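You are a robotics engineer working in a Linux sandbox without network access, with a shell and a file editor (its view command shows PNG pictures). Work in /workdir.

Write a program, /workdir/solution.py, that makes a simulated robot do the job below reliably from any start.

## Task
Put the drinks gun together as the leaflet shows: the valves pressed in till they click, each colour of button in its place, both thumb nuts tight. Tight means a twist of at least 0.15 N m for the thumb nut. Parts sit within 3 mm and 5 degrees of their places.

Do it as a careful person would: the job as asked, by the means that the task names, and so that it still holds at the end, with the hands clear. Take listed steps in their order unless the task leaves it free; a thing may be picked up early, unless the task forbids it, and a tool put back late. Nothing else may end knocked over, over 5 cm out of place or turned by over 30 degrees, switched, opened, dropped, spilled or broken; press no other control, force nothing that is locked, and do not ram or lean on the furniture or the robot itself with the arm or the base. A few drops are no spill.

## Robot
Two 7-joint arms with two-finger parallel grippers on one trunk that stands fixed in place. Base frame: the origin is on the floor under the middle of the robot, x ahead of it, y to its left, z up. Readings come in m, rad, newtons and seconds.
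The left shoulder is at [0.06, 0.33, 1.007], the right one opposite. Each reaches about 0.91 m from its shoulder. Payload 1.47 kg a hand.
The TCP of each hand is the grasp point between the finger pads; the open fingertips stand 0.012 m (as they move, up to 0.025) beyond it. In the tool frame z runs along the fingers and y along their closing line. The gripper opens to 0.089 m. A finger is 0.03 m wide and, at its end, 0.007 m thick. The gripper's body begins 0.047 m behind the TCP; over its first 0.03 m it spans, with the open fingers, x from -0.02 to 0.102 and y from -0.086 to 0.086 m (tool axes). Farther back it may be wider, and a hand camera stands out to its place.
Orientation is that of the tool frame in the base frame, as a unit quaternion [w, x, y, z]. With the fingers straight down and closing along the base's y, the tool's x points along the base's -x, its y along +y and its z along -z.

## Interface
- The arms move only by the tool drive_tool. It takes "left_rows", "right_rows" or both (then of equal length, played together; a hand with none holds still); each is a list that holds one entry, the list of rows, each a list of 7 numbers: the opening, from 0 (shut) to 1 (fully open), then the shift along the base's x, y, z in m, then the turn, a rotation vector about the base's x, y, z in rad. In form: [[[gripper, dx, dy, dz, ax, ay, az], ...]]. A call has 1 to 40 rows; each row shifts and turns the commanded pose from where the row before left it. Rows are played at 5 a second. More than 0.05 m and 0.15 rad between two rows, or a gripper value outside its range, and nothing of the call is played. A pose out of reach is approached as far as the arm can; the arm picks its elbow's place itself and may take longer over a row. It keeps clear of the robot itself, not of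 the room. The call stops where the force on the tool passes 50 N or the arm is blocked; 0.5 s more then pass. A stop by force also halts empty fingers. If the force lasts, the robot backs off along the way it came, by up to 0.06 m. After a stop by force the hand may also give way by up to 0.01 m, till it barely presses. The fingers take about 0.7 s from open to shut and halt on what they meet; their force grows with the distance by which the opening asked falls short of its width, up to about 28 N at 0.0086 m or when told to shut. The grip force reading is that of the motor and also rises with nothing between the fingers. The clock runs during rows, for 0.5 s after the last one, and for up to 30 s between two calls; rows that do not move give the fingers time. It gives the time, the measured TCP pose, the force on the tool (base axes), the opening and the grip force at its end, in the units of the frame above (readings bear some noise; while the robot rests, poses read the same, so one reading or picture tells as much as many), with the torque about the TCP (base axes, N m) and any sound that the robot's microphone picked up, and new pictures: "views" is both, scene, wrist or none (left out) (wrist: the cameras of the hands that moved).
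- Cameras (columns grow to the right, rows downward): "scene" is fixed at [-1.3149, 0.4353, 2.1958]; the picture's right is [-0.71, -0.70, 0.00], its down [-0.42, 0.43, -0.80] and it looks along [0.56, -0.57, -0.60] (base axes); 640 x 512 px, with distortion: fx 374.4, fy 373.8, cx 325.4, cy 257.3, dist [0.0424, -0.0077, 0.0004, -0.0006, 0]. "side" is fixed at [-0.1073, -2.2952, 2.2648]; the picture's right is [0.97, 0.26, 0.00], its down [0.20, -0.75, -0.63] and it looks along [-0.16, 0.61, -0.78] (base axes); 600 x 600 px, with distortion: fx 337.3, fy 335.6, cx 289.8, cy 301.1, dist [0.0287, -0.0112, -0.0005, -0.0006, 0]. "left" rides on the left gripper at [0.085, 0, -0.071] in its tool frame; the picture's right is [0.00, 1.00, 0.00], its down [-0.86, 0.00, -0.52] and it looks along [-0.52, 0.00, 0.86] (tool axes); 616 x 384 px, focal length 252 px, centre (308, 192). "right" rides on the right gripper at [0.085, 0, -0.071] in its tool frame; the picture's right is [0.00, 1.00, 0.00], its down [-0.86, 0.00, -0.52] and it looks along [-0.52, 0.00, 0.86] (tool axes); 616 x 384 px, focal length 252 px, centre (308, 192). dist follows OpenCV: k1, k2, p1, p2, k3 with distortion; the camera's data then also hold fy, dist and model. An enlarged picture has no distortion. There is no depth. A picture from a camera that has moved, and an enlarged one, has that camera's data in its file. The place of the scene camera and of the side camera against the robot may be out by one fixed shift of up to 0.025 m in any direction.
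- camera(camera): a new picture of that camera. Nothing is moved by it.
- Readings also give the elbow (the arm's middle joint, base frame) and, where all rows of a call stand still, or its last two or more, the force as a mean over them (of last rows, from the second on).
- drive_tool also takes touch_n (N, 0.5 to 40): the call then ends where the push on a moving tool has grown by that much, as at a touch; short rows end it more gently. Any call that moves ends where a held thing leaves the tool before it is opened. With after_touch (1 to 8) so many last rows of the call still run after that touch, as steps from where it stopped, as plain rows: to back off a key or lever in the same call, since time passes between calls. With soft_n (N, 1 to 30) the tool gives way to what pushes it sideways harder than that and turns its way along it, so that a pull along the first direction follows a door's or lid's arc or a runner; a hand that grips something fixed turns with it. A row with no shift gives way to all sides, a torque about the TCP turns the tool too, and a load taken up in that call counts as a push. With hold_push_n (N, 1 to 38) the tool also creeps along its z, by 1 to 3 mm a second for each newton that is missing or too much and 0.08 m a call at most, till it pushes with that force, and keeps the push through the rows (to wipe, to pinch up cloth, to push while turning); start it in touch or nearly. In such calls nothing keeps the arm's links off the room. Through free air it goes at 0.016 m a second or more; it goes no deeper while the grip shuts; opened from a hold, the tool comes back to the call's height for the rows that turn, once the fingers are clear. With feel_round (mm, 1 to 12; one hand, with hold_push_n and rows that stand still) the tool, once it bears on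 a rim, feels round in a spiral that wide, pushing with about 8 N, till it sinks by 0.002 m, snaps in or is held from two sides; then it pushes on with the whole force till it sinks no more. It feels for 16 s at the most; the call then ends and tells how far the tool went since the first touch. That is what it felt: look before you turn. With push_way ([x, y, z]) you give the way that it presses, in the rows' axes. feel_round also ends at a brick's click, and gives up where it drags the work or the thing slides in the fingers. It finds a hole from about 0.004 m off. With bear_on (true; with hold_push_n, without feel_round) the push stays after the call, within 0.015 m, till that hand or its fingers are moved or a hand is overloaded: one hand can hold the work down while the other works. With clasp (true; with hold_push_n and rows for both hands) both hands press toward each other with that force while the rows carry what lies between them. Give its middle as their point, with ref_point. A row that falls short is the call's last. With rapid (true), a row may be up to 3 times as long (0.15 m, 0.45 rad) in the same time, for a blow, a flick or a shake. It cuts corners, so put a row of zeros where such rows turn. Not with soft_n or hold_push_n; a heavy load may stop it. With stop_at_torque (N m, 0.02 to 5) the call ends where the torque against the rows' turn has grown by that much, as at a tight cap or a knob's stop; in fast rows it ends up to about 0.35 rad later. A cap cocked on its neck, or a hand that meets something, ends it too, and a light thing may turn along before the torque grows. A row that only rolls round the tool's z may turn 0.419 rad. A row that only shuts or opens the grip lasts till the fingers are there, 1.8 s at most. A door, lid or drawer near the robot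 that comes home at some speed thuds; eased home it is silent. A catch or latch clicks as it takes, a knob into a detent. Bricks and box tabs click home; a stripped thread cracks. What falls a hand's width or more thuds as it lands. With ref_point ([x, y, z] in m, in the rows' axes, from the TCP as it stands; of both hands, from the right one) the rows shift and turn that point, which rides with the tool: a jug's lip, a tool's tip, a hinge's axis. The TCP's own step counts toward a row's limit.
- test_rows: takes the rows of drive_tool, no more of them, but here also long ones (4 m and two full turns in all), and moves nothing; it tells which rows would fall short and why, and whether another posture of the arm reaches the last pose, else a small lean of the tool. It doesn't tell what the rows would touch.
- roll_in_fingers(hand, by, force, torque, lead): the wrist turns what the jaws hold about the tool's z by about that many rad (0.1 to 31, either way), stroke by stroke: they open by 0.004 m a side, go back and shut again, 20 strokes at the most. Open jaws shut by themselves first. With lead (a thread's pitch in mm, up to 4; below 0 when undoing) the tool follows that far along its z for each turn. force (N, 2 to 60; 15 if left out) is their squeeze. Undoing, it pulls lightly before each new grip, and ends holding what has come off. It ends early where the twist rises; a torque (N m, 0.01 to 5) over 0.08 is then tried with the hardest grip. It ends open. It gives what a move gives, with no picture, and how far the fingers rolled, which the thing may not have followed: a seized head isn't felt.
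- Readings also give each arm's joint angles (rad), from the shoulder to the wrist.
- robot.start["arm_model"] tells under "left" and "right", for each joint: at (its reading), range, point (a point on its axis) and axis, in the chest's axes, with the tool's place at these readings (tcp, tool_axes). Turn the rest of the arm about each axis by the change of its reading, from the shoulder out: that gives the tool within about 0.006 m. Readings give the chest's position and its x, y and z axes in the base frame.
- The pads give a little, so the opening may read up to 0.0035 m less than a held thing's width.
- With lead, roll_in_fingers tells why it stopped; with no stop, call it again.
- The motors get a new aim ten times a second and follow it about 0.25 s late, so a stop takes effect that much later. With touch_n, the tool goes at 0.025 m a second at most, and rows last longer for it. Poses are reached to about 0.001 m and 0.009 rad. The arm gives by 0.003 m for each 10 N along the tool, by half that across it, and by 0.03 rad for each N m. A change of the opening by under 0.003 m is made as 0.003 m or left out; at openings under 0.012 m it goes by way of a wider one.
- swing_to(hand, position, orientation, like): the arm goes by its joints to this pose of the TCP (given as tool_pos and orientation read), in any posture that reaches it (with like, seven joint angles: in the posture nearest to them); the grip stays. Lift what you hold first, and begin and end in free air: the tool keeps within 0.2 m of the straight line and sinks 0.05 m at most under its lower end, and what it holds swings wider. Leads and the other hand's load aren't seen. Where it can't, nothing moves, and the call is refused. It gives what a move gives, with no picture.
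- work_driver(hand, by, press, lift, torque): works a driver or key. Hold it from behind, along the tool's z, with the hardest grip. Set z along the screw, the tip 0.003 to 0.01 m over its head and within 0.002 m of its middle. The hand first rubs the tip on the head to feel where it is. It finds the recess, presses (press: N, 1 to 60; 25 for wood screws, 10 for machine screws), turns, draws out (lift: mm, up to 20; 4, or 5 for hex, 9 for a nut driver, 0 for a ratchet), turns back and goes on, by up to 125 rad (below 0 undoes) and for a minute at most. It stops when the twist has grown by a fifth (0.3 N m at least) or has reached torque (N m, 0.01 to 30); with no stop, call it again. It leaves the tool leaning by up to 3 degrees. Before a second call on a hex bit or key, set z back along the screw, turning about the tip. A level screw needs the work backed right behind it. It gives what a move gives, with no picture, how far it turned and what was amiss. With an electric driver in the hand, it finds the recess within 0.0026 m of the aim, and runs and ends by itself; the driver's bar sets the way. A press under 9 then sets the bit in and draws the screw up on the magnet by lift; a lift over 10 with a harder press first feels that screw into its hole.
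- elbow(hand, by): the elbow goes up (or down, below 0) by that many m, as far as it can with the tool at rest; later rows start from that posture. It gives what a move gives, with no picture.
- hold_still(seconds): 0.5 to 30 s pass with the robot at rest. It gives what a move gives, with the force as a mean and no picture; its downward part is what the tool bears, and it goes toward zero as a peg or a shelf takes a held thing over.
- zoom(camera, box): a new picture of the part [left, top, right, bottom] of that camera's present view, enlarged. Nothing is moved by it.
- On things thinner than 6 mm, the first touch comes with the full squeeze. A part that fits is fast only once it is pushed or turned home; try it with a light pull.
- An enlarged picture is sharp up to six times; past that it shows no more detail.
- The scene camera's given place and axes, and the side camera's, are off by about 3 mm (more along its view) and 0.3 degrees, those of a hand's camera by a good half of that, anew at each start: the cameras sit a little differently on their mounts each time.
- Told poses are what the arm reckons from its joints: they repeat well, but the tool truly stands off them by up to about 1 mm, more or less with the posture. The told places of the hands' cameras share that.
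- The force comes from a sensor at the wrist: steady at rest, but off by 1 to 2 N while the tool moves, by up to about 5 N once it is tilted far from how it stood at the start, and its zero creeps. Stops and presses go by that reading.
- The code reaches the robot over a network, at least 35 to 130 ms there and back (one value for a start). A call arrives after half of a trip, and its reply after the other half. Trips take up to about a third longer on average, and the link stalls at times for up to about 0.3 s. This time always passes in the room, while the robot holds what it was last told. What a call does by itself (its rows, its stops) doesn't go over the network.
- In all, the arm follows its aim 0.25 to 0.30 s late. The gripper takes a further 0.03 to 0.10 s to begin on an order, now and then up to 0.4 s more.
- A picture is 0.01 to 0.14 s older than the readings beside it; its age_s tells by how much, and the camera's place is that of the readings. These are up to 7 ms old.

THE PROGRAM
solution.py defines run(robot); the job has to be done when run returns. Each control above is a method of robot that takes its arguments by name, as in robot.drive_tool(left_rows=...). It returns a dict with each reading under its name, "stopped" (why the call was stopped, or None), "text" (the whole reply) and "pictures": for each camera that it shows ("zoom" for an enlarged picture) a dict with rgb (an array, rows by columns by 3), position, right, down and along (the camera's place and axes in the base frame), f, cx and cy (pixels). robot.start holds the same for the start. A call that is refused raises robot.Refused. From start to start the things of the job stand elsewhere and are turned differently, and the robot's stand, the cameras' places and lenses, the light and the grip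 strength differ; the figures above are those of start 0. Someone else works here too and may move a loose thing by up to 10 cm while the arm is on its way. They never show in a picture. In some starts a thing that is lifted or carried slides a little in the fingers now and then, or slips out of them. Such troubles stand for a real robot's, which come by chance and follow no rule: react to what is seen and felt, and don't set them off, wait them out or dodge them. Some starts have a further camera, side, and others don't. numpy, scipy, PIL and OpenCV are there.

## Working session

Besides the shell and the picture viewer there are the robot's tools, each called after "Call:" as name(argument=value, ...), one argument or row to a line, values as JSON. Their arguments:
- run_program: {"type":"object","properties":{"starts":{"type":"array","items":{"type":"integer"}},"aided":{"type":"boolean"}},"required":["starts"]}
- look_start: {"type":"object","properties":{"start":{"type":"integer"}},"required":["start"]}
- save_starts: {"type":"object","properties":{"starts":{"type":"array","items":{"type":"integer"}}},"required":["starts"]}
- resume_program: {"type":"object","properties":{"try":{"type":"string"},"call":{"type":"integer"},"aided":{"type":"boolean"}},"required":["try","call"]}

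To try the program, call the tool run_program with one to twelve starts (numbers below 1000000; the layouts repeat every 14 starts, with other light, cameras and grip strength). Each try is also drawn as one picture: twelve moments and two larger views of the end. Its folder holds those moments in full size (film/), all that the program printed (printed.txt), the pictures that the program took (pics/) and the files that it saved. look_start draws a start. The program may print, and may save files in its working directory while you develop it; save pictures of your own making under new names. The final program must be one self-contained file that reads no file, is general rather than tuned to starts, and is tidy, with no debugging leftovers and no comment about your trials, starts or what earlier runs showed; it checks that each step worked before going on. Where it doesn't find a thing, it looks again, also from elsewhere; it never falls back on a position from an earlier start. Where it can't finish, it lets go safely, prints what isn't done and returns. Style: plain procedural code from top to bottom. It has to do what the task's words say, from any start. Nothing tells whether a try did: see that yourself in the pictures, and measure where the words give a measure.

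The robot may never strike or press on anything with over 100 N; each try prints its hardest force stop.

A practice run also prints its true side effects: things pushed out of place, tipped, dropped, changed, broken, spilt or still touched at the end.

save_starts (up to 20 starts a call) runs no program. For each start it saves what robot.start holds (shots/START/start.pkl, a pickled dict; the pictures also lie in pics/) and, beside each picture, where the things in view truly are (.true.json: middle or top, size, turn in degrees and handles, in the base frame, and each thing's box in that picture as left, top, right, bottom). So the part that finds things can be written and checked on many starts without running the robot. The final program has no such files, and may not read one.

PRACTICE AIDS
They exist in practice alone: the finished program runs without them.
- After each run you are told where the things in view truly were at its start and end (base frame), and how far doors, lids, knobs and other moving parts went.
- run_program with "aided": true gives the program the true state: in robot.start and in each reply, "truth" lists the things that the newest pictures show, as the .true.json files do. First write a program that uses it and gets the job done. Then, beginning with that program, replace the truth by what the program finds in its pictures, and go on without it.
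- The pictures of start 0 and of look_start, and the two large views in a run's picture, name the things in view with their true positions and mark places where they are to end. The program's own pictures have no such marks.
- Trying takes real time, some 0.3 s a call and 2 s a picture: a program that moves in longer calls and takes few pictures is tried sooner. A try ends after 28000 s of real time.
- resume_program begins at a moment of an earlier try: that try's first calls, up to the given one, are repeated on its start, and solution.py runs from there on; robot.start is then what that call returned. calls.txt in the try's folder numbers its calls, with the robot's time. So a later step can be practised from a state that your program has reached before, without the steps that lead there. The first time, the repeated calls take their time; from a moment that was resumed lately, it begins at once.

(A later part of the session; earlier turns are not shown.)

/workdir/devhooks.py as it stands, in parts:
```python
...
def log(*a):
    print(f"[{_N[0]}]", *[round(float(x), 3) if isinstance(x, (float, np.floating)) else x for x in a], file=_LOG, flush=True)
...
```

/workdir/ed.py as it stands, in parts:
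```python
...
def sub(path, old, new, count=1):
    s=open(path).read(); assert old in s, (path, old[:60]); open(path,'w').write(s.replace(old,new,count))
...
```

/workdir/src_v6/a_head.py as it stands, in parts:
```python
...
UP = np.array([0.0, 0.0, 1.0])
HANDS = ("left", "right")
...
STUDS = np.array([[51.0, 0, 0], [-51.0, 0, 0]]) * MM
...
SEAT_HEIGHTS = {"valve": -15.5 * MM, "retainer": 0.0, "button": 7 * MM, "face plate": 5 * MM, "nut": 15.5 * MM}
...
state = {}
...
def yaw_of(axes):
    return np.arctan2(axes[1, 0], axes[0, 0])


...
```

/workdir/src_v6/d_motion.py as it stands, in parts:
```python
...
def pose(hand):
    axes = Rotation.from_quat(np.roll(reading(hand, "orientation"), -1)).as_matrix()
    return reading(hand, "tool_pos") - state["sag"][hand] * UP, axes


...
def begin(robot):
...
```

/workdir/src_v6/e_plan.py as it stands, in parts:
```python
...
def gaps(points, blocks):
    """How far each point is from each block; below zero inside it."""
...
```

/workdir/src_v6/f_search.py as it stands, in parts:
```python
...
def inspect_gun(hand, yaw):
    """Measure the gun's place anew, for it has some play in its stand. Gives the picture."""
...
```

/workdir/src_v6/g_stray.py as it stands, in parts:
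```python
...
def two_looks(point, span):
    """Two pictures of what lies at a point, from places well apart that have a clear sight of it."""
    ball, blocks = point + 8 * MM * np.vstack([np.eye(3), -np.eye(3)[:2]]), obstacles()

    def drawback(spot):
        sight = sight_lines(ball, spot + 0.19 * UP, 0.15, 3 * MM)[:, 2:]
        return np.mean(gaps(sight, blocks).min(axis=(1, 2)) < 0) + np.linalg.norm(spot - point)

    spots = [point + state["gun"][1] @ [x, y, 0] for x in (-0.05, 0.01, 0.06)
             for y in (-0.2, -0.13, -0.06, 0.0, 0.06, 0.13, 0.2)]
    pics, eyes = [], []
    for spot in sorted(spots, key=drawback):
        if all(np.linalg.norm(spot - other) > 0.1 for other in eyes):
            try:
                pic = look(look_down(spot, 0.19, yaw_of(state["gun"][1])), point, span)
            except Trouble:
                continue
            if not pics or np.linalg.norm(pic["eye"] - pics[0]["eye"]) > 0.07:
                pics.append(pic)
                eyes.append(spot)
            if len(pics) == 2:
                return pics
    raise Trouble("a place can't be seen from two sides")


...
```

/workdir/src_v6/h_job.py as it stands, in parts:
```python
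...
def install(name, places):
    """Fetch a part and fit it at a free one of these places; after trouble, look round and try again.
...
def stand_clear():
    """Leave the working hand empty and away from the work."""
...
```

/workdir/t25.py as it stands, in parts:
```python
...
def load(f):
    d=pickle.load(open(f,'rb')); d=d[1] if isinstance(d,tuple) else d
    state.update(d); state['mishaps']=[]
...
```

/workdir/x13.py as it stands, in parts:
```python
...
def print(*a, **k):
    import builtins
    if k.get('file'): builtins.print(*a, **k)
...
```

```bash
cd /workdir && cat src/g_handle.py src/d_motion.py; cat runs/041_start84/printed.txt; sed -n 1120,1190p runs/041_start84/calls.txt | cut -c1-110
```

```text
# ---------------------------------------------------------------- taking and placing

def grip_pose(kind, place, yaw, tilt, shift=0.0, roll=0.0, higher=0.0):
    """The tool's pose for holding an upright part whose foot is at place."""
    grip = GRIPS[kind]
    corner = place + (grip["height"] + higher) * UP + (shift - grip["behind"]) * heading(yaw)
    return corner_pose(corner, yaw, tilt, grip["width"], roll)


def pick_pose(part, angle, style):
    """The tool's pose for taking a part as it lies, turned by angle from the part's own yaw."""
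    (place, axes), (offset, tool) = part["pose"], grip_pose(part["kind"], np.zeros(3), angle, *style)
    return place + axes @ offset, axes @ tool


def plans_for(part, seats, hand):
    """The ways for a hand to take a part and to put it on one of the seats, each with its cost.

    A plate close to the gun is taken off its middle or with the hand rolled away, one that lies flat higher up.
    """
    kind, blocks = part["kind"], obstacles(part)
    taking, leaving = hand_points(GRIPS[kind]["take"]), hand_points(GRIPS[kind]["release"])
    turns, shifts, rolls, heights = np.radians(np.arange(-180, 180, 15)), [0], [0], [0]
    if kind in PLATES:
        turns, shifts, rolls = (0, np.pi), (0, -0.01, 0.01), (0, -0.08, 0.08, -0.16, 0.16, -0.24, 0.24)
        heights = [0, 1.3 * MM - GRIPS[kind]["height"]]
    for style in itertools.product((0.45, 0.55, 0.65, 0.75), shifts, rolls, heights):
        tilt, shift, roll, higher = style
        if kind in PLATES and GRIPS[kind]["height"] + higher + PLATE_HALF[1] * abs(roll) > part_height(kind) - 3.5 * MM:
            continue
        base = ((tilt - 0.65) / 0.14) ** 2 + 250 * abs(shift) + 30 * abs(roll) + 2000 * higher
        base += 4 * (hand != state["working"])
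        picks = [pick_pose(part, angle, style) for angle in turns]
        pick_costs = [pose_cost(hand, pick, taking, blocks) for pick in picks]
        for seat, end_turn in itertools.product(seats, turns) if np.isfinite(min(pick_costs)) else ():
            foot = on_gun(seat) + (ENTRIES[kind]["deepest"] + 0.04 * abs(roll)) * UP
            yaw = yaw_of(state["gun"][1]) + end_turn
            end = grip_pose(kind, foot, yaw, *style)
            end_cost = pose_cost(hand, end, leaving, blocks)
            if kind == "nut":
                end_cost += reach_cost(hand, grip_pose(kind, foot, yaw - NUT_STROKE, tilt))
            for pick, pick_cost, pick_turn in zip(picks, pick_costs, turns):
                straight = kind in PLATES or (kind == "button" and pick_turn == end_turn)
                cost = base + pick_cost + end_cost + 0.2 * abs(pick_turn - end_turn)
                cost += 7 * (kind == "button" and not straight)
                if np.isfinite(cost):
                    yield {"cost": cost, "hand": hand, "seat": seat, "style": style, "tilt": tilt, "pick": pick,
                           "pick_turn": pick_turn, "pick_cost": pick_cost, "end": end, "yaw": yaw, "straight": straight}


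def best_plan(part, seats):
    """The easiest way to take a part straight to one of the seats, or None."""
    if part["pose"][1][2, 2] < (0.7 if part["kind"] in PLATES else 0.999):
        return None
    plans = sorted((plan for hand in HANDS for plan in plans_for(part, seats, hand)), key=lambda plan: plan["cost"])
    if not plans:
        return None
    hand = plans[0]["hand"]
    use(hand)
    for plan in [plan for plan in plans if plan["hand"] == hand and plan["cost"] < plans[0]["cost"] + 6][:24:3]:
        pick, end = plan["pick"], plan["end"]
        if reachable(hand, [raised(pick, 0.1), pick, raised(pick, 0.1), raised(end, 0.05), end]):
            return plan
    return plans[0]


def measure_loose(hand, part):
    """Measure a part from close above, where the hand now is. Gives whether it shows there."""
    kind, (place, axes) = part["kind"], part["pose"]
    pic = look(hand, middle_of(kind, place, axes), 0.16 if kind in PLATES else 0.06)
    freedoms = level_slides(6 * MM) + [spin(UP, 0.06)] if kind in PLATES else level_slides(9 * MM)
    step = (0.8 if kind in PLATES else 0.5) * MM
    fitted, support = match_part([pic], part["name"], part["pose"], freedoms, step=step)
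    log("measure", part["name"], (fitted[0] - place) / MM, fitted[0] / MM, support)  #DEV
    if support < (0.5 if kind in PLATES else 0.27):
        return False
    if kind == "button" and axes[2, 2] > 0.999:
        fitted = fitted[0], about_z(label_yaw(pic, fitted[0], yaw_of(axes)))
    part["pose"] = fitted
    return True


def grasp(hand, part, approach, width, slack=3 * MM, in_hand=None):
    """Follow the approach till the open jaws are round a part, and shut them."""
    state["mishaps"].append(approach[-1])
    if go(hand, *approach[1:], pace=5 * MM, touch_n=5):
        raise Trouble("the fingers met something on their way to it")
    shut = set_jaws(hand, 0.0) + MM
    if shut < 6 * MM or abs(shut - width) > slack:
        raise Trouble("the fingers did not shut on it")
    state["mishaps"].pop()
    state["loose"] = [other for other in state["loose"] if other is not part]
    place, axes = pose(hand)
    in_hand = in_hand or ((part["pose"][0] - place) @ axes, axes.T @ part["pose"][1])
    state["held"] = dict(part, in_hand=in_hand, width=max(width, shut))


def take(part, plan):
    hand, kind, yaw = plan["hand"], part["kind"], yaw_of(part["pose"][1])
    come_to(hand, raised(plan["pick"], 0.075 if kind in PLATES else 0.04), GRIPS[kind]["take"], plan["yaw"])
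    if not measure_loose(hand, part):
        raise Trouble("it is no longer where it was seen")
    label_turn = (yaw_of(part["pose"][1]) - yaw) * (kind == "button")
    target = pick_pose(part, plan["pick_turn"] - label_turn, plan["style"])
    move(hand, raised(target, 0.04), settle=1)
    grasp(hand, part, [raised(target, 0.04), target], GRIPS[kind]["width"])
    move(hand, raised(target, 0.012), raised(target, 0.04), pace=7 * MM)


def holding(hand):
    return bool(state["held"]) and state["jaws"][hand] == 0 and reading(hand, "opening") > 5 * MM


def held_pose(hand):
    (place, axes), (offset, turned) = pose(hand), state["held"]["in_hand"]
    return place + axes @ offset, axes @ turned


def measure_held(hand):
    """See how the part now sits between the pads: it can slide along them and pitch."""
    if not holding(hand):
        raise Trouble("the part slipped out of the fingers")
    kind, (place, axes), start = state["held"]["kind"], pose(hand), held_pose(hand)
    ahead, side = start[1].T[:2] if kind in PLATES else (heading(yaw_of(axes)), axes[:, 1])
    pic = look(hand, start[0] + part_height(kind) * UP, 0.15 if kind in PLATES else 0.05)
    if kind in PLATES:
        coarse = [slide(ahead, 8 * MM), slide(side, 0.8 * MM), slide(UP, 3 * MM), spin(side, 0.1)]
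        fine = [slide(side, MM), slide(UP, MM), spin(ahead, 0.1), spin(UP, 0.01)]
        fitted, _ = fit_part([pic], kind, *start, coarse, step=0.8 * MM)
        fitted, support = fit_part([pic], kind, *fitted, fine)
    else:
        fitted, support = fit_part([pic], kind, *start, [slide(ahead, 7 * MM), slide(side, MM)])
        pitched, better = fit_part([pic], kind, *fitted, [slide(ahead, 5 * MM), spin(side, 0.25)])
        log("  pitched", (pitched[0] - start[0]) @ ahead / MM, Rotation.from_matrix(pitched[1] @ start[1].T).as_rotvec() @ side, better)  #DEV
        if better > support + 0.04:
            fitted, support = pitched, better
    log("held", np.array([ahead, side, UP]) @ (fitted[0] - start[0]) / MM, np.array([ahead, side, UP]) @ Rotation.from_matrix(fitted[1] @ start[1].T).as_rotvec() / MM, support)  #DEV
    if support > 0.3:
        state["held"]["in_hand"] = (fitted[0] - place) @ axes, axes.T @ fitted[1]


def seat_pose(plan):
    """The tool's pose that has the held part upright on its seat."""
    offset, turned = state["held"]["in_hand"]
    axes = plan["end"][1]
    axes = Rotation.align_vectors([UP], [axes @ turned[:, 2]])[0].as_matrix() @ axes
    if plan["straight"]:
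        askew = wrap(yaw_of(state["gun"][1]) - yaw_of(axes @ turned), np.pi)
        axes = about_z(np.clip(askew, -0.12, 0.12)) @ axes
    return on_gun(plan["seat"]) - axes @ offset, axes


def work_in(hand, kind, level):
    """Sink the held part toward its seat, pushing harder where it sticks. Gives the height left over it."""
    entry = ENTRIES[kind]
    feel_down(hand, pose(hand)[0][2] - level - entry["deepest"])
    for push in entry["pushes"]:
        left = pose(hand)[0][2] - level
        log("left", push, left / MM)  #DEV
        if left < entry["deepest"] + 2 * MM or (push > 8 and left > entry["rim"] - 1.2 * MM):
            break
        bear_down(hand, push)
        if kind in PLATES:
            wiggle(hand)
            if force(hand)[2] < push - 1:
                rest = pose(hand)[0][2] - level - entry["deepest"]
                go(hand, raised(state["aim"][hand], -rest), pace=1.5 * MM, touch_n=3)
    left = pose(hand)[0][2] - level
    if force(hand)[2] > 2.5:
        bear_down(hand, 0)
    return left


def insert(plan):
    """Work the held part into its seat, a little aside if it lands on the rim. Gives the height left over the seat."""
    hand, kind = plan["hand"], state["held"]["kind"]
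    entry = ENTRIES[kind]
    travel(hand, raised(seat_pose(plan), obstacles()[:, -1].max() + 0.015 - on_gun(plan["seat"])[2]))
    for again, aside in enumerate(np.array([(0, 0), (0, 0), (1.5, 0), (-1.5, 0), (0, 1.3), (0, -1.3)]) * MM):
        measure_held(hand)
        place, axes = seat_pose(plan)
        place = place + about_z(plan["yaw"]) @ np.append(aside, 0)
        settle_at(hand, raised((place, axes), entry["rim"] + 5 * MM))
        left = work_in(hand, kind, place[2])
        log("in", left / MM, (pose(hand)[0] - place) / MM)  #DEV
        if left < entry["will do" if again else "well in"] and holding(hand):
            return left
        move(hand, raised(pose(hand), entry["rim"] + 8 * MM - left), pace=6 * MM, settle=1)
    raise Trouble("it would not go into its place")


def release(hand):
    set_jaws(hand, GRIPS[state["held"]["kind"]]["release"])
    state["held"] = None


# ---------------------------------------------------------------- moving and looking

def call(control, **arguments):
    try:
        reply = getattr(state["robot"], control)(**arguments)
    except state["robot"].Refused as refusal:
        raise Trouble(f"{control} was refused: {refusal}") from refusal
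    if "left_tool_pos" in reply:
        state["reading"] = reply
    trace(control, arguments, reply)  #DEV
    return reply


def reading(hand, name):
    return np.array(state["reading"][f"{hand}_{name}"])


def pose(hand):
    axes = Rotation.from_quat(np.roll(reading(hand, "orientation"), -1)).as_matrix()
    return reading(hand, "tool_pos") - state["sag"][hand] * UP, axes


def row(hand, shift=(0, 0, 0), rotation=(0, 0, 0)):
    return [float(v) for v in (np.clip(state["jaws"][hand] / FULL_OPENING, 0, 1), *shift, *rotation)]


def rows_through(hand, poses, pace, turn_pace=0.12):
    rows = []
    for (p0, a0), (p1, a1) in zip([state["aim"][hand]] + list(poses), poses):
        rotation = Rotation.from_matrix(a1 @ a0.T).as_rotvec()
        count = int(max(1, np.ceil(np.linalg.norm(p1 - p0) / pace), np.ceil(np.linalg.norm(rotation) / turn_pace)))
        rows += [row(hand, (p1 - p0) / count, rotation / count)] * count
    return rows


def play(hand, rows, **options):
    """Play rows and keep count of the commanded pose, which is finer than the motors' steps."""
    track = [state["aim"][hand]]
    reply = call("drive_tool", **{f"{hand}_rows": [rows]}, **options)
    for step in np.repeat(np.array(rows) / 10, 10, axis=0):
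        track.append((track[-1][0] + step[1:4], turn(step[4:]) @ track[-1][1]))
    place, axes = pose(hand)
    if "on the row's line" in reply["text"]:
        track.append(min(track, key=lambda p: np.linalg.norm(p[0] - place) + 0.01 * np.linalg.norm(p[1] - axes)))
    elif reply["stopped"] or "out of reach" in reply["text"]:
        track.append((place, axes))
    state["aim"][hand] = track[-1]
    if state["held"] and "left the tool" in (reply["stopped"] or ""):
        raise Trouble("the part slipped out of the fingers")
    return reply


def go(hand, *poses, pace=0.04, settle=0, **options):
    """Move through poses. Gives why the move was stopped, or None."""
    rows = rows_through(hand, poses, pace) + [row(hand)] * settle
    for first in range(0, len(rows), 40):
        stopped = play(hand, rows[first:first + 40], **options)["stopped"]
        if stopped:
            return stopped
    return None


def move(hand, *poses, **options):
    """Move through free air."""
    stopped = go(hand, *poses, **options)
    if "left the tool" in (stopped or ""):
        stopped = go(hand, poses[-1], **options)
    if stopped or np.linalg.norm(pose(hand)[0] - poses[-1][0]) > 8 * MM:
        raise Trouble(f"the {hand} hand did not get where it was sent ({stopped or 'out of reach'})")


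def settle_at(hand, target):
    """Go to a pose in free air and correct what the motors' coarse steps leave over."""
    move(hand, target, pace=0.01, settle=1)
    miss = (target[0] - pose(hand)[0]) * [1, 1, 0]
    if np.linalg.norm(miss) > 0.7 * MM:
        play(hand, [row(hand, 0.6 * miss), row(hand)])


def lift(hand, height, pace=0.01):
    move(hand, raised(state["aim"][hand], height), pace=pace)


def feel_down(hand, depth, touch=3.0, pace=1.5 * MM):
    """Sink straight down till the hand touches something. Gives whether it did."""
    state["rest_force"][hand] = reading(hand, "contact_force")
    return bool(go(hand, raised(state["aim"][hand], -depth), pace=pace, touch_n=touch))


def wiggle(hand):
    """Circle and twist a little, so that what the hand bears on can slip off an edge into its hole."""
    place, axes = state["aim"][hand]
    circuit = [(place + 1.3 * MM * heading(angle), about_z(0.012 * np.sin(1.5 * angle)) @ axes)
               for angle in np.arange(16) * np.pi / 4]
    go(hand, *circuit, (place, axes), settle=2)


def set_jaws(hand, opening):
    state["jaws"][hand] = opening
    play(hand, [row(hand)])
    return float(reading(hand, "opening"))


def give(hand):
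    """How the tool's pose yields to a force and a torque on it, as a 6 x 6 matrix."""
    model = state["arm_model"][hand]
    axes, origin, joints = np.array(state["reading"]["chest axes"]).T, np.zeros(3), []
    for point, axis, start, angle in zip(model["point"], model["axis"], model["at"], reading(hand, "joint angles")):
        point, axis = axes @ point + origin, axes @ unit(np.array(axis))
        joints.append((point, axis))
        step = turn(axis * (angle - start))
        axes, origin = step @ axes, step @ (origin - point) + point
    tcp = axes @ model["tcp"] + origin
    jacobian = np.array([[*np.cross(axis, tcp - point), *axis] for point, axis in joints]).T
    matrix = jacobian / JOINT_STIFFNESS @ jacobian.T
    tool = pose(hand)[1]
    matrix[:3, :3] += tool * TOOL_GIVE @ tool.T
    return matrix


def force(hand):
    return reading(hand, "contact_force") - state["rest_force"][hand]


def bear_down(hand, push):
    """Lean on what the hand touches with this force, straight down. Gives the reply."""
    step = give(hand)[:, :3] @ (force(hand) - push * UP)
    return play(hand, [row(hand, step[:3] / 2, step[3:] / 2)] * 2 + [row(hand)] * 2)


def look(hand, point=None, span=None):
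    """A picture from a hand; with a point, enlarged so that it is about span high there."""
    if point is None:
        raw = call("camera", camera=hand)["pictures"][hand]
    else:
        place, axes = pose(hand)
        seen = CAMERA_AXES @ ((point - place) @ axes - state["mount"][hand])
        centre, f = state["lens"][hand]
        half = centre * np.clip(f * span / (2 * centre[1] * max(seen[2], 0.02)), 1 / 6, 1)
        middle = np.clip(centre + f * seen[:2] / max(seen[2], 0.02), half, 2 * centre - half)
        box = [float(v) for v in (*(middle - half), *(middle + half))]
        raw = call("zoom", camera=hand, box=box)["pictures"]["zoom"]
    pic = prepared(raw, hand)
    pic.update(hand=hand, opening=float(reading(hand, "opening")))
    keep(pic)  #DEV
    return pic


def calibrate_camera(hand):
    """Find how the camera sits on its mount from the outline of the open fingers."""
    pic = look(hand, pose(hand)[0], 0.075)
    shift, _, support = fit_edges([(pic, moved(finger_model(), pic["tcp"], pic["tool"]))], pic["tcp"],
                                  [slide(axis, 6 * MM) for axis in pic["tool"].T], step=0.8 * MM)
    if support > 0.55:
        state["mount"][hand] = state["mount"][hand] - shift @ pic["tool"]
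        state["calibrated"].add(hand)
    log("mount", hand, state["mount"][hand] / MM, support)  #DEV


def begin(robot):
    state.clear()
    state.update(robot=robot, reading=robot.start, arm_model=robot.start["arm_model"], calibrated=set(),
                 rest_force={}, aim={}, jaws={}, told_mount={}, mount={}, lens={}, shoulder={},
                 working=None, held=None, gun=None, seen_from=None, built=[], loose=[], fixtures={},
                 zeroed={}, first_views={}, wanted=[], mishaps=[], sag=dict.fromkeys(HANDS, 0.0))
    for hand in HANDS:
        raw = robot.start["pictures"][hand]
        axes = np.array([raw["right"], raw["down"], raw["along"]]).T @ CAMERA_AXES
        state["told_mount"][hand] = state["mount"][hand] = (raw["position"] - pose(hand)[0]) @ axes
        state["lens"][hand] = np.array([raw["cx"], raw["cy"]]), raw["f"]
        state["jaws"][hand], state["aim"][hand] = FULL_OPENING, pose(hand)
        state["shoulder"][hand] = robot.start["chest position"] + (
            np.array(robot.start["arm_model"][hand]["point"][0]) @ robot.start["chest axes"])
nut: the part slipped out of the fingers
nut: it is nowhere to be seen
nut: it is nowhere to be seen
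nut: it is nowhere to be seen
nut: it is nowhere to be seen
nut: it is nowhere to be seen
nut: it is nowhere to be seen
nut: it is nowhere to be seen
nut: it is nowhere to be seen
nut: it is nowhere to be seen
Stopped: the nut could not be fitted. Not done: nut.
1120 1500.1 s zoom
1121 1500.3 s test_rows
1122 1502.3 s drive_tool
1123 1502.3 s zoom
1124 1503.0 s test_rows
1125 1506.7 s drive_tool
1126 1506.7 s zoom
1127 1508.3 s drive_tool
1128 1511.5 s swing_to
1129 1512.1 s test_rows
1130 1515.9 s drive_tool
1131 1515.9 s zoom
1132 1520.9 s test_rows
1133 1524.9 s drive_tool
1134 1524.9 s zoom
1135 1525.3 s test_rows
1136 1528.1 s drive_tool
1137 1528.1 s zoom
1138 1534.2 s drive_tool
1139 1535.5 s drive_tool
1140 1538.4 s swing_to
```

```bash
cd /workdir && cat src/g_tip.py && python3 - <<'E'
from ed import sub
sub('src/g_stray.py','''    """Two pictures of what lies at a point, from places well apart that have a clear sight of it."""''','''    """Two pictures of what lies at a point, from places well apart that have a clear sight of it over the kit."""''')
sub('src/g_stray.py','''        return np.mean(gaps(sight, blocks).min(axis=(1, 2)) < 0) + np.linalg.norm(spot - point)
''','''        outside = max(0, abs((spot - state["gun"][0]) @ state["gun"][1][:, 1]) - 0.22)
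        return np.mean(gaps(sight, blocks).min(axis=(1, 2)) < 0) + np.linalg.norm(spot - point) + 3 * outside
''')
E
cat > x21.py <<'E'


def run(robot):
    class P:
        start = _pk.load(open('/workdir/shots/84/start.pkl', 'rb'))
    old = _pk.load(open('/workdir/runs/040_start70/cp_b15.pkl', 'rb'))[1]
    begin(P); state['robot'] = robot; state['reading'] = robot.start
    for h in HANDS: state['aim'][h] = pose(h)
    for k in ('gun', 'built', 'fixtures', 'wanted'): state[k] = old[k]
    state['built'][-1] = ('nut', STUDS[0] + SEAT_HEIGHTS['nut'] * UP)
    state['loose'] = []
    log(state['wanted'], state['built'])
    state['working'] = 'left'
    inspect_gun('left', yaw_of(state['gun'][1]))
    try:
        install('nut', STUDS)
    except Trouble as t:
        print('stopped', t)
    stand_clear()
E
awk 'length>120 && !/#DEV/' src/*.py; python3 build.py x21.py
```

```text
# ---------------------------------------------------------------- setting parts right

def bite(kind, offset, turned):
    """Where the two pads meet a round part, and how much of its length they then hold.

    The part's pose is given in the tool's axes, from the middle of the pads' ends.
    """
    def under_pads(points, margin):
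        return (np.abs(points[..., 0]) < 0.015 - margin) & (points[..., 2] < -margin)

    heights = np.arange(0.5 * MM, part_height(kind), MM)
    radii = STACKS[kind][np.searchsorted(STACKS[kind][:, 2], heights), 0]
    core = offset + heights[:, None] * turned[:, 2]
    skin = core[:, None] + radii[:, None, None] * (circle(0, 0, 0, 1, 24)[:, :3] @ turned.T)
    covered = skin[under_pads(skin, -MM), 1]
    if not len(covered):
        return 0.0, 0.0, 0.0
    low, high = covered.min(), covered.max()
    if abs(turned[1, 2]) < 0.01:
        return low, high, MM * np.sum(under_pads(core, 1.5 * MM) & (2 * radii > high - low - 3.2 * MM))
    ends = [np.abs(skin[..., 1] - end) < 1.5 * MM for end in (low, high)]
    return low, high, 16 * MM * min(under_pads(skin[end], MM).mean() for end in ends)


def way_down(kind, offset, turned):
    """The tilt at which best to set down a part held so, and what that costs: least if it then stands."""
    axis = turned[:, 2]
    upright = np.arctan2(axis[0], -axis[2])
    for further, slack, cost in ((0, 0.3 if kind == "button" else 0.26, 0), (np.pi / 2, 0.25, 12),
                                 (-np.pi / 2, 0.25, 12), (np.pi, 0.2, 24)):
        wanted = wrap(upright + further)
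        tilt = np.clip(wanted, TILTS[0], TILTS[-1])
        up = UP @ leaning(0, tilt)
        spare = -0.015 * abs(up[0]) - ((offset + part_points(kind) @ turned.T) @ up).min()
        if abs(tilt - wanted) <= slack and spare > (-2 if cost else 1.5) * MM:
            return tilt, cost + 12 * abs(tilt - wanted) + max(0, 3 - spare / MM)
    return 0.0, np.inf


def loose_grips(part):
    """The ways to grip a round part however it lies, each with what it costs to set the part right from there.

    A part that lies nearly square to the pads is taken to come square; another one can only be moved.
    """
    kind, (place, axes) = part["kind"], part["pose"]
    middle, lowest = middle_of(kind, place, axes), (place + part_points(kind) @ axes.T)[:, 2].min()
    for angle, tilt in itertools.product(np.radians(np.arange(0, 360, 12)), TILTS):
        yaw = np.arctan2(axes[1, 2], axes[0, 2]) + angle
        tool = leaning(yaw, tilt)
        reach, hand = min((reach_cost(hand, (middle, tool)) + 3 * (hand != state["working"]), hand) for hand in HANDS)
        if not np.isfinite(reach):
            continue
        turned = tool.T @ axes
        askew = abs(turned[1, 2])
        if askew < 0.22:
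            turned = Rotation.align_vectors([turned[:, 2] * [1, 0, 1]], [turned[:, 2]])[0].as_matrix() @ turned
        for ahead, height in itertools.product(np.arange(-21, 22, 3.0), (2, 4, 5.4, 7, 10, 14, 19)):
            corner = np.append(middle[:2], lowest + height * MM) + ahead * MM * heading(yaw)
            tips = corner + tool[:, 0] * (0.015 if tilt >= 0 else -0.015)
            offset = (middle - tips) @ tool - middle_of(kind, 0, turned)
            low, high, length = bite(kind, offset, turned)
            if length >= 5 * MM and high - low > 9 * MM:
                end_tilt, cost = way_down(kind, offset, turned) if askew < 0.22 else (tilt, 18 + 6 * (askew < 0.97))
                shift = np.array([0, (low + high) / 2, -fingertip(high - low)])
                yield {"cost": cost + reach + 15 * askew * (askew < 0.22) + max(0, 5 - length / (2 * MM)), "hand": hand,
                       "yaw": yaw, "target": (tips + tool @ shift, tool), "width": high - low,
                       "in_hand": (offset - shift, turned), "end_tilt": end_tilt}


def approach_to(target, points, blocks):
    """A path to a pose, from above or else from behind, and what it costs for want of room."""
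    cost, behind = crowding(points, target, solid(blocks)), (target[0] - 0.04 * heading(yaw_of(target[1])), target[1])
    if np.isfinite(cost) or not np.isfinite(crowding(points, target, blocks)):
        return [raised(target, 0.04), target], cost
    path = [raised(behind, 0.04), behind, target]
    return path, 3 + max(crowding(points, step, blocks) for step in steps_along(path))


def best_grips(part):
    """The best few grips for which there is room, each with an opening and an approach."""
    blocks, found = obstacles(part), []
    for grip in sorted(loose_grips(part), key=lambda grip: grip["cost"]):
        if not np.isfinite(grip["cost"]) or (len(found) > 5 and grip["cost"] > found[5]["cost"]):
            break
        between_pads = np.vstack([pad_points(share * grip["width"]) for share in (0.0, 0.5, 1.0)])
        for opening, extra in ((grip["width"] + 13 * MM, 0), (grip["width"] + 8 * MM, 4)):
            approach, cost = approach_to(grip["target"], np.vstack([hand_points(opening), between_pads]), blocks)
            if np.isfinite(cost):
                found.append(dict(grip, cost=grip["cost"] + cost + extra, opening=opening, approach=approach))
        found.sort(key=lambda grip: grip["cost"])
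    return found[:6]


def ways_out(part, outline, blocks):
    """Level shifts, the best first and each with its cost, that give a part more room and keep it on its support."""
    kind, foot, found = part["kind"], outline[:, 2].min(), []
    walls, hands = blocks[blocks[:, -1] > foot + 2.5 * MM], np.zeros((0, 3))
    if kind in PLATES:
        walls = walls[(gaps(outline * [1, 1, 0], solid(walls)).min(axis=0) > 0) | (walls[:, -1] > outline[:, 2].max())]
        picks = [pick_pose(part, angle, (0.65, 0, 0, 5 * MM)) for angle in (0, np.pi)]
        place, axes = min(picks, key=lambda pick: min(reach_cost(hand, pick) for hand in HANDS))
        hands = place + hand_points(GRIPS[kind]["take"]) @ axes.T

    def hindrance(shift):
        if kind in PLATES:
            return 600 * (4 * MM - gaps(hands + shift, solid(blocks[1:])).min(axis=0)).clip(0).sum()
        return 400 * (0.025 - gaps(outline + shift, solid(walls)).min(axis=1, initial=1.0)).clip(0).mean()

    def farthest(shift):
        return ((outline + shift - state["gun"][0]) @ state["gun"][1][:, 0]).max()

    for angle, length in itertools.product(np.radians(np.arange(0, 360, 15)), (0.012, 0.02, 0.03, 0.045, 0.06, 0.08)):
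        shift = length * heading(angle)
        clear = gaps(outline + np.linspace(0, shift, 12)[:, None], walls).min(axis=(1, 2), initial=1.0)
        under = np.append(outline.mean(axis=0)[:2], foot - 13 * MM - REST_HEIGHT * (kind in PLATES)) + shift
        x, y, _ = (under - state["gun"][0]) @ state["gun"][1]
        supported = gaps(under, solid(blocks)).min() < -8 * MM and x > -0.24 and abs(y) < 0.24
        free = clear.min() > min(clear[0], 0) - 2.5 * MM and farthest(shift) < max(0.095, farthest(0))
        if supported and free and hindrance(shift) < min(hindrance(0) - 0.6, 0.9 * hindrance(0)):
            found.append((20 + hindrance(shift) + 50 * length - clear.min().clip(None, 0) / MM, shift))
    return sorted(found, key=lambda way: way[0])


def best_sweep(part):
    """The best way for the shut fingertips to push a hemmed-in part out from behind, or to draw it out by its top."""
    (place, axes), blocks, points, best = part["pose"], obstacles(part), hand_points(0.0), {"cost": np.inf}
    outline = place + part_points(part["kind"]) @ axes.T
    crowns = np.array(part_blocks(part["kind"], place, axes))[:, [0, 1, -1]]
    top, low = crowns[:, 2].max(), np.append(outline.mean(axis=0)[:2], outline[:, 2].min())
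    low[2] += min(3.5 * MM, 0.4 * part_height(part["kind"]))
    if part["kind"] in PLATES:
        face = [[x, y, part_height(part["kind"])] for x in (-0.012, 0.012) for y in (-0.02, 0, 0.02)]
        crowns = place + np.array(face) @ axes.T
        top = crowns[:, 2].min()
    shifts = ways_out(part, outline, blocks)
    for (cost, shift), quarter, tilt in itertools.product(shifts, range(4), (0, 0.3, 0.6, 0.9, 1.15)):
        if cost > best["cost"]:
            break
        way = unit(shift)
        tool = leaning(np.arctan2(way[1], way[0]) + quarter * np.pi / 2, tilt)
        placed = points @ tool.T
        tip = placed[placed[:, 2] < placed[:, 2].min() + 0.1 * MM].mean(axis=0)
        placed += low - tip
        back = (placed[placed[:, 2] < top] @ way).max(initial=low @ way) - (outline @ way).min() + 3 * MM
        strokes = [(low - tip - back * way, shift + 3 * MM * way, 0.0)]
        rolling = np.linalg.norm(np.cross(shift, axes[:, 2])) * (abs(axes[2, 2]) < 0.9)
        strokes += [(crown - tip, shift, 3 * MM) for crown in crowns if crown[2] > top - 3 * MM and rolling < 0.015]
        for (start, stroke, press), hand in itertools.product(strokes, HANDS):
            ends = (start, tool), (start + stroke, tool)
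            total = cost + 3 * tilt + 200 * rolling + 3 * (hand != state["working"])
            total += max(reach_cost(hand, end) for end in ends)
            if total < best["cost"]:
                (way_in, entering), (way_back, leaving) = (approach_to(end, points, blocks) for end in ends)
                total += max(entering, leaving, crowding(points, between(*ends, 0.5), blocks))
                if total < best["cost"]:
                    best = {"cost": total, "hand": hand, "in": way_in, "out": way_back[::-1], "press": press}
    return best


def next_grip_cost(hand, spot, axis, blocks):
    """How awkward it will be to stand up a part that lies at a spot, which takes a nearly level hand at its top end."""
    yaw, opening = np.arctan2(-axis[1], -axis[0]), GRIPS[state["held"]["kind"]]["take"]
    cost = pose_cost(hand, corner_pose(spot + 4 * MM * UP, yaw, TILTS[-1], opening), hand_points(opening), blocks)
    return min(cost, 20 + 8 * abs(wrap(yaw - bearing(hand, spot))))


def clear_spot(hand, tilt):
    """The tool's pose, at this tilt, for setting the held round part down where it is easy to take again."""
    blocks, options, (offset, turned) = obstacles(), [], state["held"]["in_hand"]
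    points = np.vstack([hand_points(state["held"]["width"] + 9 * MM), load_points()])
    for x, y in itertools.product(np.arange(-0.235, 0.05, 0.025), np.arange(-0.2, 0.22, 0.025)):
        spot = on_gun([x, y, -GUN_HEIGHT])
        space = gaps(spot[None], solid(blocks[1:])).min()
        for swivel in (0, 0.4, -0.4, 0.8, -0.8, 1.3, -1.3, 1.8, -1.8, 2.3, -2.3) if space > 0.022 else ():
            axes = leaning(bearing(hand, spot) + swivel, tilt)
            place = spot - axes @ middle_of(state["held"]["kind"], offset, turned)
            place[2] = spot[2] - (points @ axes.T)[:, 2].min()
            cost = pose_cost(hand, (place, axes), points, blocks[1:]) + max(0, 5 - space / 0.01) ** 2
            axis = axes @ turned[:, 2]
            if np.isfinite(cost):
                cost += next_grip_cost(hand, spot, axis, blocks) if abs(axis[2]) < 0.8 else 0
                options.append((cost + 6 * np.linalg.norm(place - pose(hand)[0]), (place, axes)))
    options = [target for _, target in sorted(options, key=lambda option: option[0])]
    if not options:
        raise Trouble("there is no free spot to set it down")
    return next((target for target in options[:40:4] if reachable(hand, [raised(target, 0.06), target])), options[0])


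def set_down(hand, target):
    """Lower the held part to a pose of the tool till it touches, let it go and rise. Gives its middle."""
    travel(hand, raised(target, 0.04))
    move(hand, raised(target, 9 * MM), pace=0.02, settle=2)
    feel_down(hand, 15 * MM, touch=2.0)
    middle, opening = middle_of(state["held"]["kind"], *held_pose(hand)), state["held"]["width"] + 9 * MM
    state["held"] = None
    set_jaws(hand, opening)
    lift(hand, 0.045)
    return middle


def find_again(part, point):
    """Measure a part that has just been put at a point, and count it among the loose ones. Gives it anew."""
    state["loose"] = [other for other in state["loose"] if other is not part]
    part = locate(part["name"], point, yaw_of(part["pose"][1]))
    if part is None:
        raise Trouble("it did not stay where it was put")
    state["loose"].append(part)
    return part


def sweep_out(part, sweep):
    """Move a part along its support with the shut fingertips. Gives it anew."""
    hand, start, end = sweep["hand"], sweep["in"][-1], sweep["out"][0]
    log("SWEEP", part["name"], hand, sweep["cost"], (end[0] - start[0]) / MM, sweep["press"], "yaw", yaw_of(start[1]), start[1][2, 0], len(sweep["in"]), len(sweep["out"]))  #DEV
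    use(hand)
    state["mishaps"].append(start)
    come_to(hand, sweep["in"][0], 0.0, yaw_of(state["gun"][1]))
    if go(hand, *[raised(step, sweep["press"]) for step in sweep["in"][1:]], pace=5 * MM, touch_n=4):
        raise Trouble("the fingers met something on their way to it")
    if sweep["press"]:
        feel_down(hand, 2 * sweep["press"], touch=2.0)
        bear_down(hand, 7 if part["kind"] in PLATES else 5)
    go(hand, (state["aim"][hand][0] + end[0] - start[0], end[1]), pace=4 * MM, touch_n=7 + 7 * (part["kind"] in PLATES))
    short = (pose(hand)[0] - end[0]) * [1, 1, 0]
    move(hand, *[(place + short + sweep["press"] * UP, axes) for place, axes in sweep["out"]], pace=7 * MM)
    return find_again(part, middle_of(part["kind"], *part["pose"]) + end[0] - start[0] + short)


def set_right(part, grips):
    """Move a round part that has fallen over, or stands awkwardly, a step nearer to standing free. Gives it anew."""
    hand = grips[0]["hand"]
    use(hand)
    if hand not in state["calibrated"]:
        look_down(part["pose"][0], 0.25, yaw_of(state["gun"][1]), hand)
    grip = next((grip for grip in grips if grip["hand"] == hand and reachable(hand, grip["approach"])), grips[0])
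    log("REGRIP", part["name"], hand, grip["cost"], "yaw", grip["yaw"], "tilt", np.arctan2(grip["target"][1][2, 0], -grip["target"][1][2, 2]), grip["end_tilt"], "axis", grip["in_hand"][1][:, 2], len(grip["approach"]), grip["width"], grip["opening"])  #DEV
    state["mishaps"].append(grip["target"])
    come_to(hand, grip["approach"][0], grip["opening"], yaw_of(state["gun"][1]))
    state["mishaps"].pop()
    seen = part["pose"][0]
    measure_loose(hand, part)
    approach = [(place + part["pose"][0] - seen, axes) for place, axes in grip["approach"]]
    move(hand, approach[0], settle=1)
    grasp(hand, part, approach, grip["width"], 0.025, grip["in_hand"])
    state["held"]["end_tilt"] = grip["end_tilt"]
    move(hand, *[raised(step, 1.5 * MM) for step in approach[::-1]], pace=7 * MM)
    return find_again(part, set_down(hand, clear_spot(hand, grip["end_tilt"])))


def back_off():
    """After trouble: rise, and set down what the hand still holds where it can be taken again."""
    hand, held = state["working"], state["held"]
    if holding(hand) and not go(hand, raised(pose(hand), 0.045), pace=5 * MM, touch_n=12):
        offset, turned = held["in_hand"]
        if held["kind"] in PLATES:
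            axes = held["pose"][1] @ turned.T
            set_down(hand, (held["pose"][0] - axes @ offset, axes))
        else:
            set_down(hand, clear_spot(hand, held.get("end_tilt", np.arctan2(turned[0, 2], -turned[2, 2]))))
        return
    state["held"] = None
    if state["jaws"][hand] == 0:
        set_jaws(hand, min(float(reading(hand, "opening")) + 6 * MM, FULL_OPENING))
    place, axes = pose(hand)
    if room(hand_points(state["jaws"][hand]), (place, axes), solid(obstacles()[1:])) < -3 * MM and axes[2, 0] > 0.8:
        place = place - 0.04 * heading(yaw_of(axes))
    go(hand, (place, axes), raised((place, axes), 0.045), pace=0.01)
```

Call:
resume_program(
  try="041_start84",
  call=1140,
)

```text
start 84: the program ran to its end; ended at 1863 s after 259 calls; force stops 5, the hardest at 108 N; side effects: none; picture: runs/043_start84/film.png
truly, at the start (base frame, m): red button middle [0.535, -0.042, 0.738], turned -108.0 degrees; yellow button middle [0.514, -0.13, 0.738], turned -64.0 degrees; green button middle [0.626, -0.137, 0.738], turned -82.0 degrees; orange button middle [0.672, -0.19, 0.738], turned -81.0 degrees; white button middle [0.63, -0.049, 0.738], turned -108.0 degrees; blue button middle [0.564, -0.119, 0.738], turned -62.0 degrees; retainer plate middle [0.774, 0.139, 0.744], turned -87.0 degrees; face plate middle [0.744, -0.095, 0.747], turned -112.0 degrees; valve cartridge middle [0.568, 0.19, 0.749], turned -107.0 degrees; valve cartridge middle [0.556, 0.15, 0.749], turned -107.0 degrees; valve cartridge middle [0.544, 0.11, 0.749], turned -107.0 degrees; valve cartridge middle [0.609, 0.178, 0.749], turned -107.0 degrees; valve cartridge middle [0.597, 0.138, 0.749], turned -107.0 degrees;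 valve cartridge middle [0.584, 0.098, 0.749], turned -107.0 degrees; thumb nut middle [0.68, 0.097, 0.741], turned -66.0 degrees; thumb nut middle [0.716, -0.183, 0.741], turned -116.0 degrees
truly, at the end (base frame, m): red button middle [0.78, 0.027, 0.82], turned -87.0 degrees; yellow button middle [0.779, 0.002, 0.82], turned -93.0 degrees; green button middle [0.755, 0.028, 0.82], turned -93.0 degrees; orange button middle [0.754, 0.003, 0.819], turned -95.0 degrees; white button middle [0.73, 0.028, 0.819], turned -165.0 degrees; blue button middle [0.729, 0.003, 0.819], turned -100.0 degrees; retainer plate middle [0.754, 0.015, 0.806], turned -91.0 degrees; face plate middle [0.755, 0.015, 0.814], turned -91.0 degrees; valve cartridge middle [0.73, 0.027, 0.803], turned -123.0 degrees; valve cartridge middle [0.755, 0.027, 0.804], turned -107.0 degrees; valve cartridge middle [0.78, 0.027, 0.804], turned -107.0 degrees; valve cartridge middle [0.73, 0.002, 0.803], turned -122.0 degrees; valve cartridge middle [0.755, 0.002, 0.803], turned -121.0 degrees; valve cartridge middle [0.78, 0.002, 0.804], turned -107.0 degrees; thumb nut middle [0.713, 0.263, 0.74], turned 98.0 degrees; thumb nut middle [0.806, 0.014, 0.83], turned -163.0 degrees
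nut: the left hand met something on its way
nut: the left hand did not get where it was sent (out of reach)
nut: the left hand met something on its way
nut: the left hand did not get where it was sent (stopped in row 6 (left hand): the force on the tool passed its limit at 50 N (the readings are from after the stop); the commanded pose is now the measured one)
nut: the fingers met something on their way to it
nut: the left hand met something on its way
nut: the left hand did not get where it was sent (out of reach)
nut: the fingers met something on their way to it
nut: the left hand met something on its way
stopped the nut could not be fitted
```

```bash
cd /workdir && cp final_v2.py solution.py && grep -E "REGRIP|SWEEP|PLAN|TROUBLE|locate|limit|blocked" runs/043_start84/log.txt | cut -c1-330; ls runs/043_start84 | head -80
```

```text
[35] locate nut [710.24 262.36 735.48] [711.39 263.29 738.6 ] [-0.92  0.16  0.36] 0.564 gap -1.528 False
[37] REGRIP nut left 8.006 yaw 6.107 tilt 0.95 -0.251 axis [-0.25  0.   -0.97] 2 0.023 0.036
[39]   drive l 14  t 1584.0 [698.5 264.9 818.6] F [-0.1, 0.2, 2.0] M [0.01, 0.08, -0.06] w 36.4 0.0 j [-0.74  0.8   0.84  1.9  -2.66  0.3   2.08] stopped in row 13 (left hand): the force on the tool passed its limit at 108 N (the readings are from after the stop); the commanded pose is now the measured one
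[39] TROUBLE nut the left hand met something on its way
[60] REGRIP nut left 8.008 yaw 6.107 tilt 1.2 -0.001 axis [-0. -0. -1.] 2 0.023 0.036
[65] TROUBLE nut the left hand did not get where it was sent (out of reach)
[86] REGRIP nut left 9.466 yaw 6.107 tilt 0.75 -0.35 axis [-0.44 -0.   -0.9 ] 2 0.023 0.036
[88]   drive l 11  t 1647.1 [700.7 264.6 819.6] F [0.8, 0.4, 0.7] M [0.0, 0.11, -0.05] w 36.0 0.0 j [ 0.55  0.62 -0.38  1.85  1.94  0.13 -1.76] stopped in row 10 (left hand): the force on the tool passed its limit at 64 N (the readings are from after the stop); the commanded pose is now the measured one
[88] TROUBLE nut the left hand met something on its way
[113] locate nut [709.15 261.88 735.48] [711.21 263.5  737.94] [-0.92  0.17  0.36] 0.579 gap -2.2 False
[115] REGRIP nut left 10.931 yaw 6.312 tilt 0.95 -0.248 axis [-0.25 -0.   -0.97] 2 0.023 0.036
[120]   drive l 7  t 1689.3 [697.  263.5 818. ] F [0.2, -0.1, 1.2] M [-0.01, 0.05, -0.06] w 36.0 0.0 j [ 0.47  0.7  -0.35  2.18  0.1  -0.62  0.23] stopped in row 6 (left hand): the force on the tool passed its limit at 50 N (the readings are from after the stop); the commanded pose is now the measured one
[120] TROUBLE nut the left hand did not get where it was sent (stopped in row 6 (left hand): the force on the tool passed its limit at 50 N (the readings are from after the stop); the commanded pose is now the measured one)
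[141] REGRIP nut left 10.938 yaw 6.312 tilt 1.2 0.002 axis [ 0. -0. -1.] 2 0.023 0.036
[149] TROUBLE nut the fingers met something on their way to it
[170] REGRIP nut left 11.004 yaw 5.893 tilt 0.95 -0.248 axis [-0.25 -0.   -0.97] 2 0.023 0.036
[172]   drive l 12  t 1749.3 [699.6 268.8 818.6] F [0.5, 0.6, 0.2] M [-0.04, 0.07, -0.09] w 35.7 0.2 j [-0.89  1.16  1.23  2.09  0.63 -0.59 -1.61] stopped in row 11 (left hand): the force on the tool passed its limit at 50 N (the readings are from after the stop); the commanded pose is now the measured one
[172] TROUBLE nut the left hand met something on its way
[197] locate nut [708.37 261.72 735.48] [711.24 263.06 738.28] [-0.92  0.17  0.36] 0.562 gap -1.841 False
[199] REGRIP nut left 11.035 yaw 5.887 tilt 1.2 0.007 axis [ 0.01 -0.   -1.  ] 2 0.023 0.036
[204] TROUBLE nut the left hand did not get where it was sent (out of reach)
[225] REGRIP nut left 12.289 yaw 6.306 tilt 0.75 -0.35 axis [-0.43  0.   -0.9 ] 2 0.023 0.036
[233] TROUBLE nut the fingers met something on their way to it
[254] REGRIP nut left 12.347 yaw 5.887 tilt 0.75 -0.35 axis [-0.43  0.   -0.9 ] 2 0.023 0.036
[256]   drive l 11  t 1857.6 [701.6 266.3 818.8] F [1.1, -0.4, -0.2] M [-0.09, 0.04, -0.11] w 35.7 0.1 j [-0.47  0.66  0.52  2.09 -0.27 -0.22 -0.27] stopped in row 10 (left hand): the force on the tool passed its limit at 53 N (the readings are from after the stop); the commanded pose is now the measured one
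[256] TROUBLE nut the left hand met something on its way
calls.txt
film
film.png
log.txt
p0003.pkl
p0011.pkl
p0014.pkl
p0017.pkl
p0020.pkl
p0023.pkl
p0026.pkl
p0029.pkl
p0032.pkl
p0035.pkl
p0043.pkl
p0046.pkl
p0049.pkl
p0052.pkl
p0055.pkl
p0058.pkl
p0069.pkl
p0072.pkl
p0075.pkl
p0078.pkl
p0081.pkl
p0084.pkl
p0092.pkl
p0095.pkl
p0098.pkl
p0101.pkl
p0104.pkl
p0107.pkl
p0110.pkl
p0113.pkl
p0124.pkl
p0127.pkl
p0130.pkl
p0133.pkl
p0136.pkl
p0139.pkl
p0147.pkl
p0153.pkl
p0156.pkl
p0159.pkl
p0162.pkl
p0165.pkl
p0168.pkl
p0176.pkl
p0179.pkl
p0182.pkl
p0185.pkl
p0188.pkl
p0191.pkl
p0194.pkl
p0197.pkl
p0208.pkl
p0211.pkl
p0214.pkl
p0217.pkl
p0220.pkl
p0223.pkl
p0231.pkl
p0237.pkl
p0240.pkl
p0243.pkl
p0246.pkl
p0249.pkl
p0252.pkl
pics
printed.txt
solution.py
```

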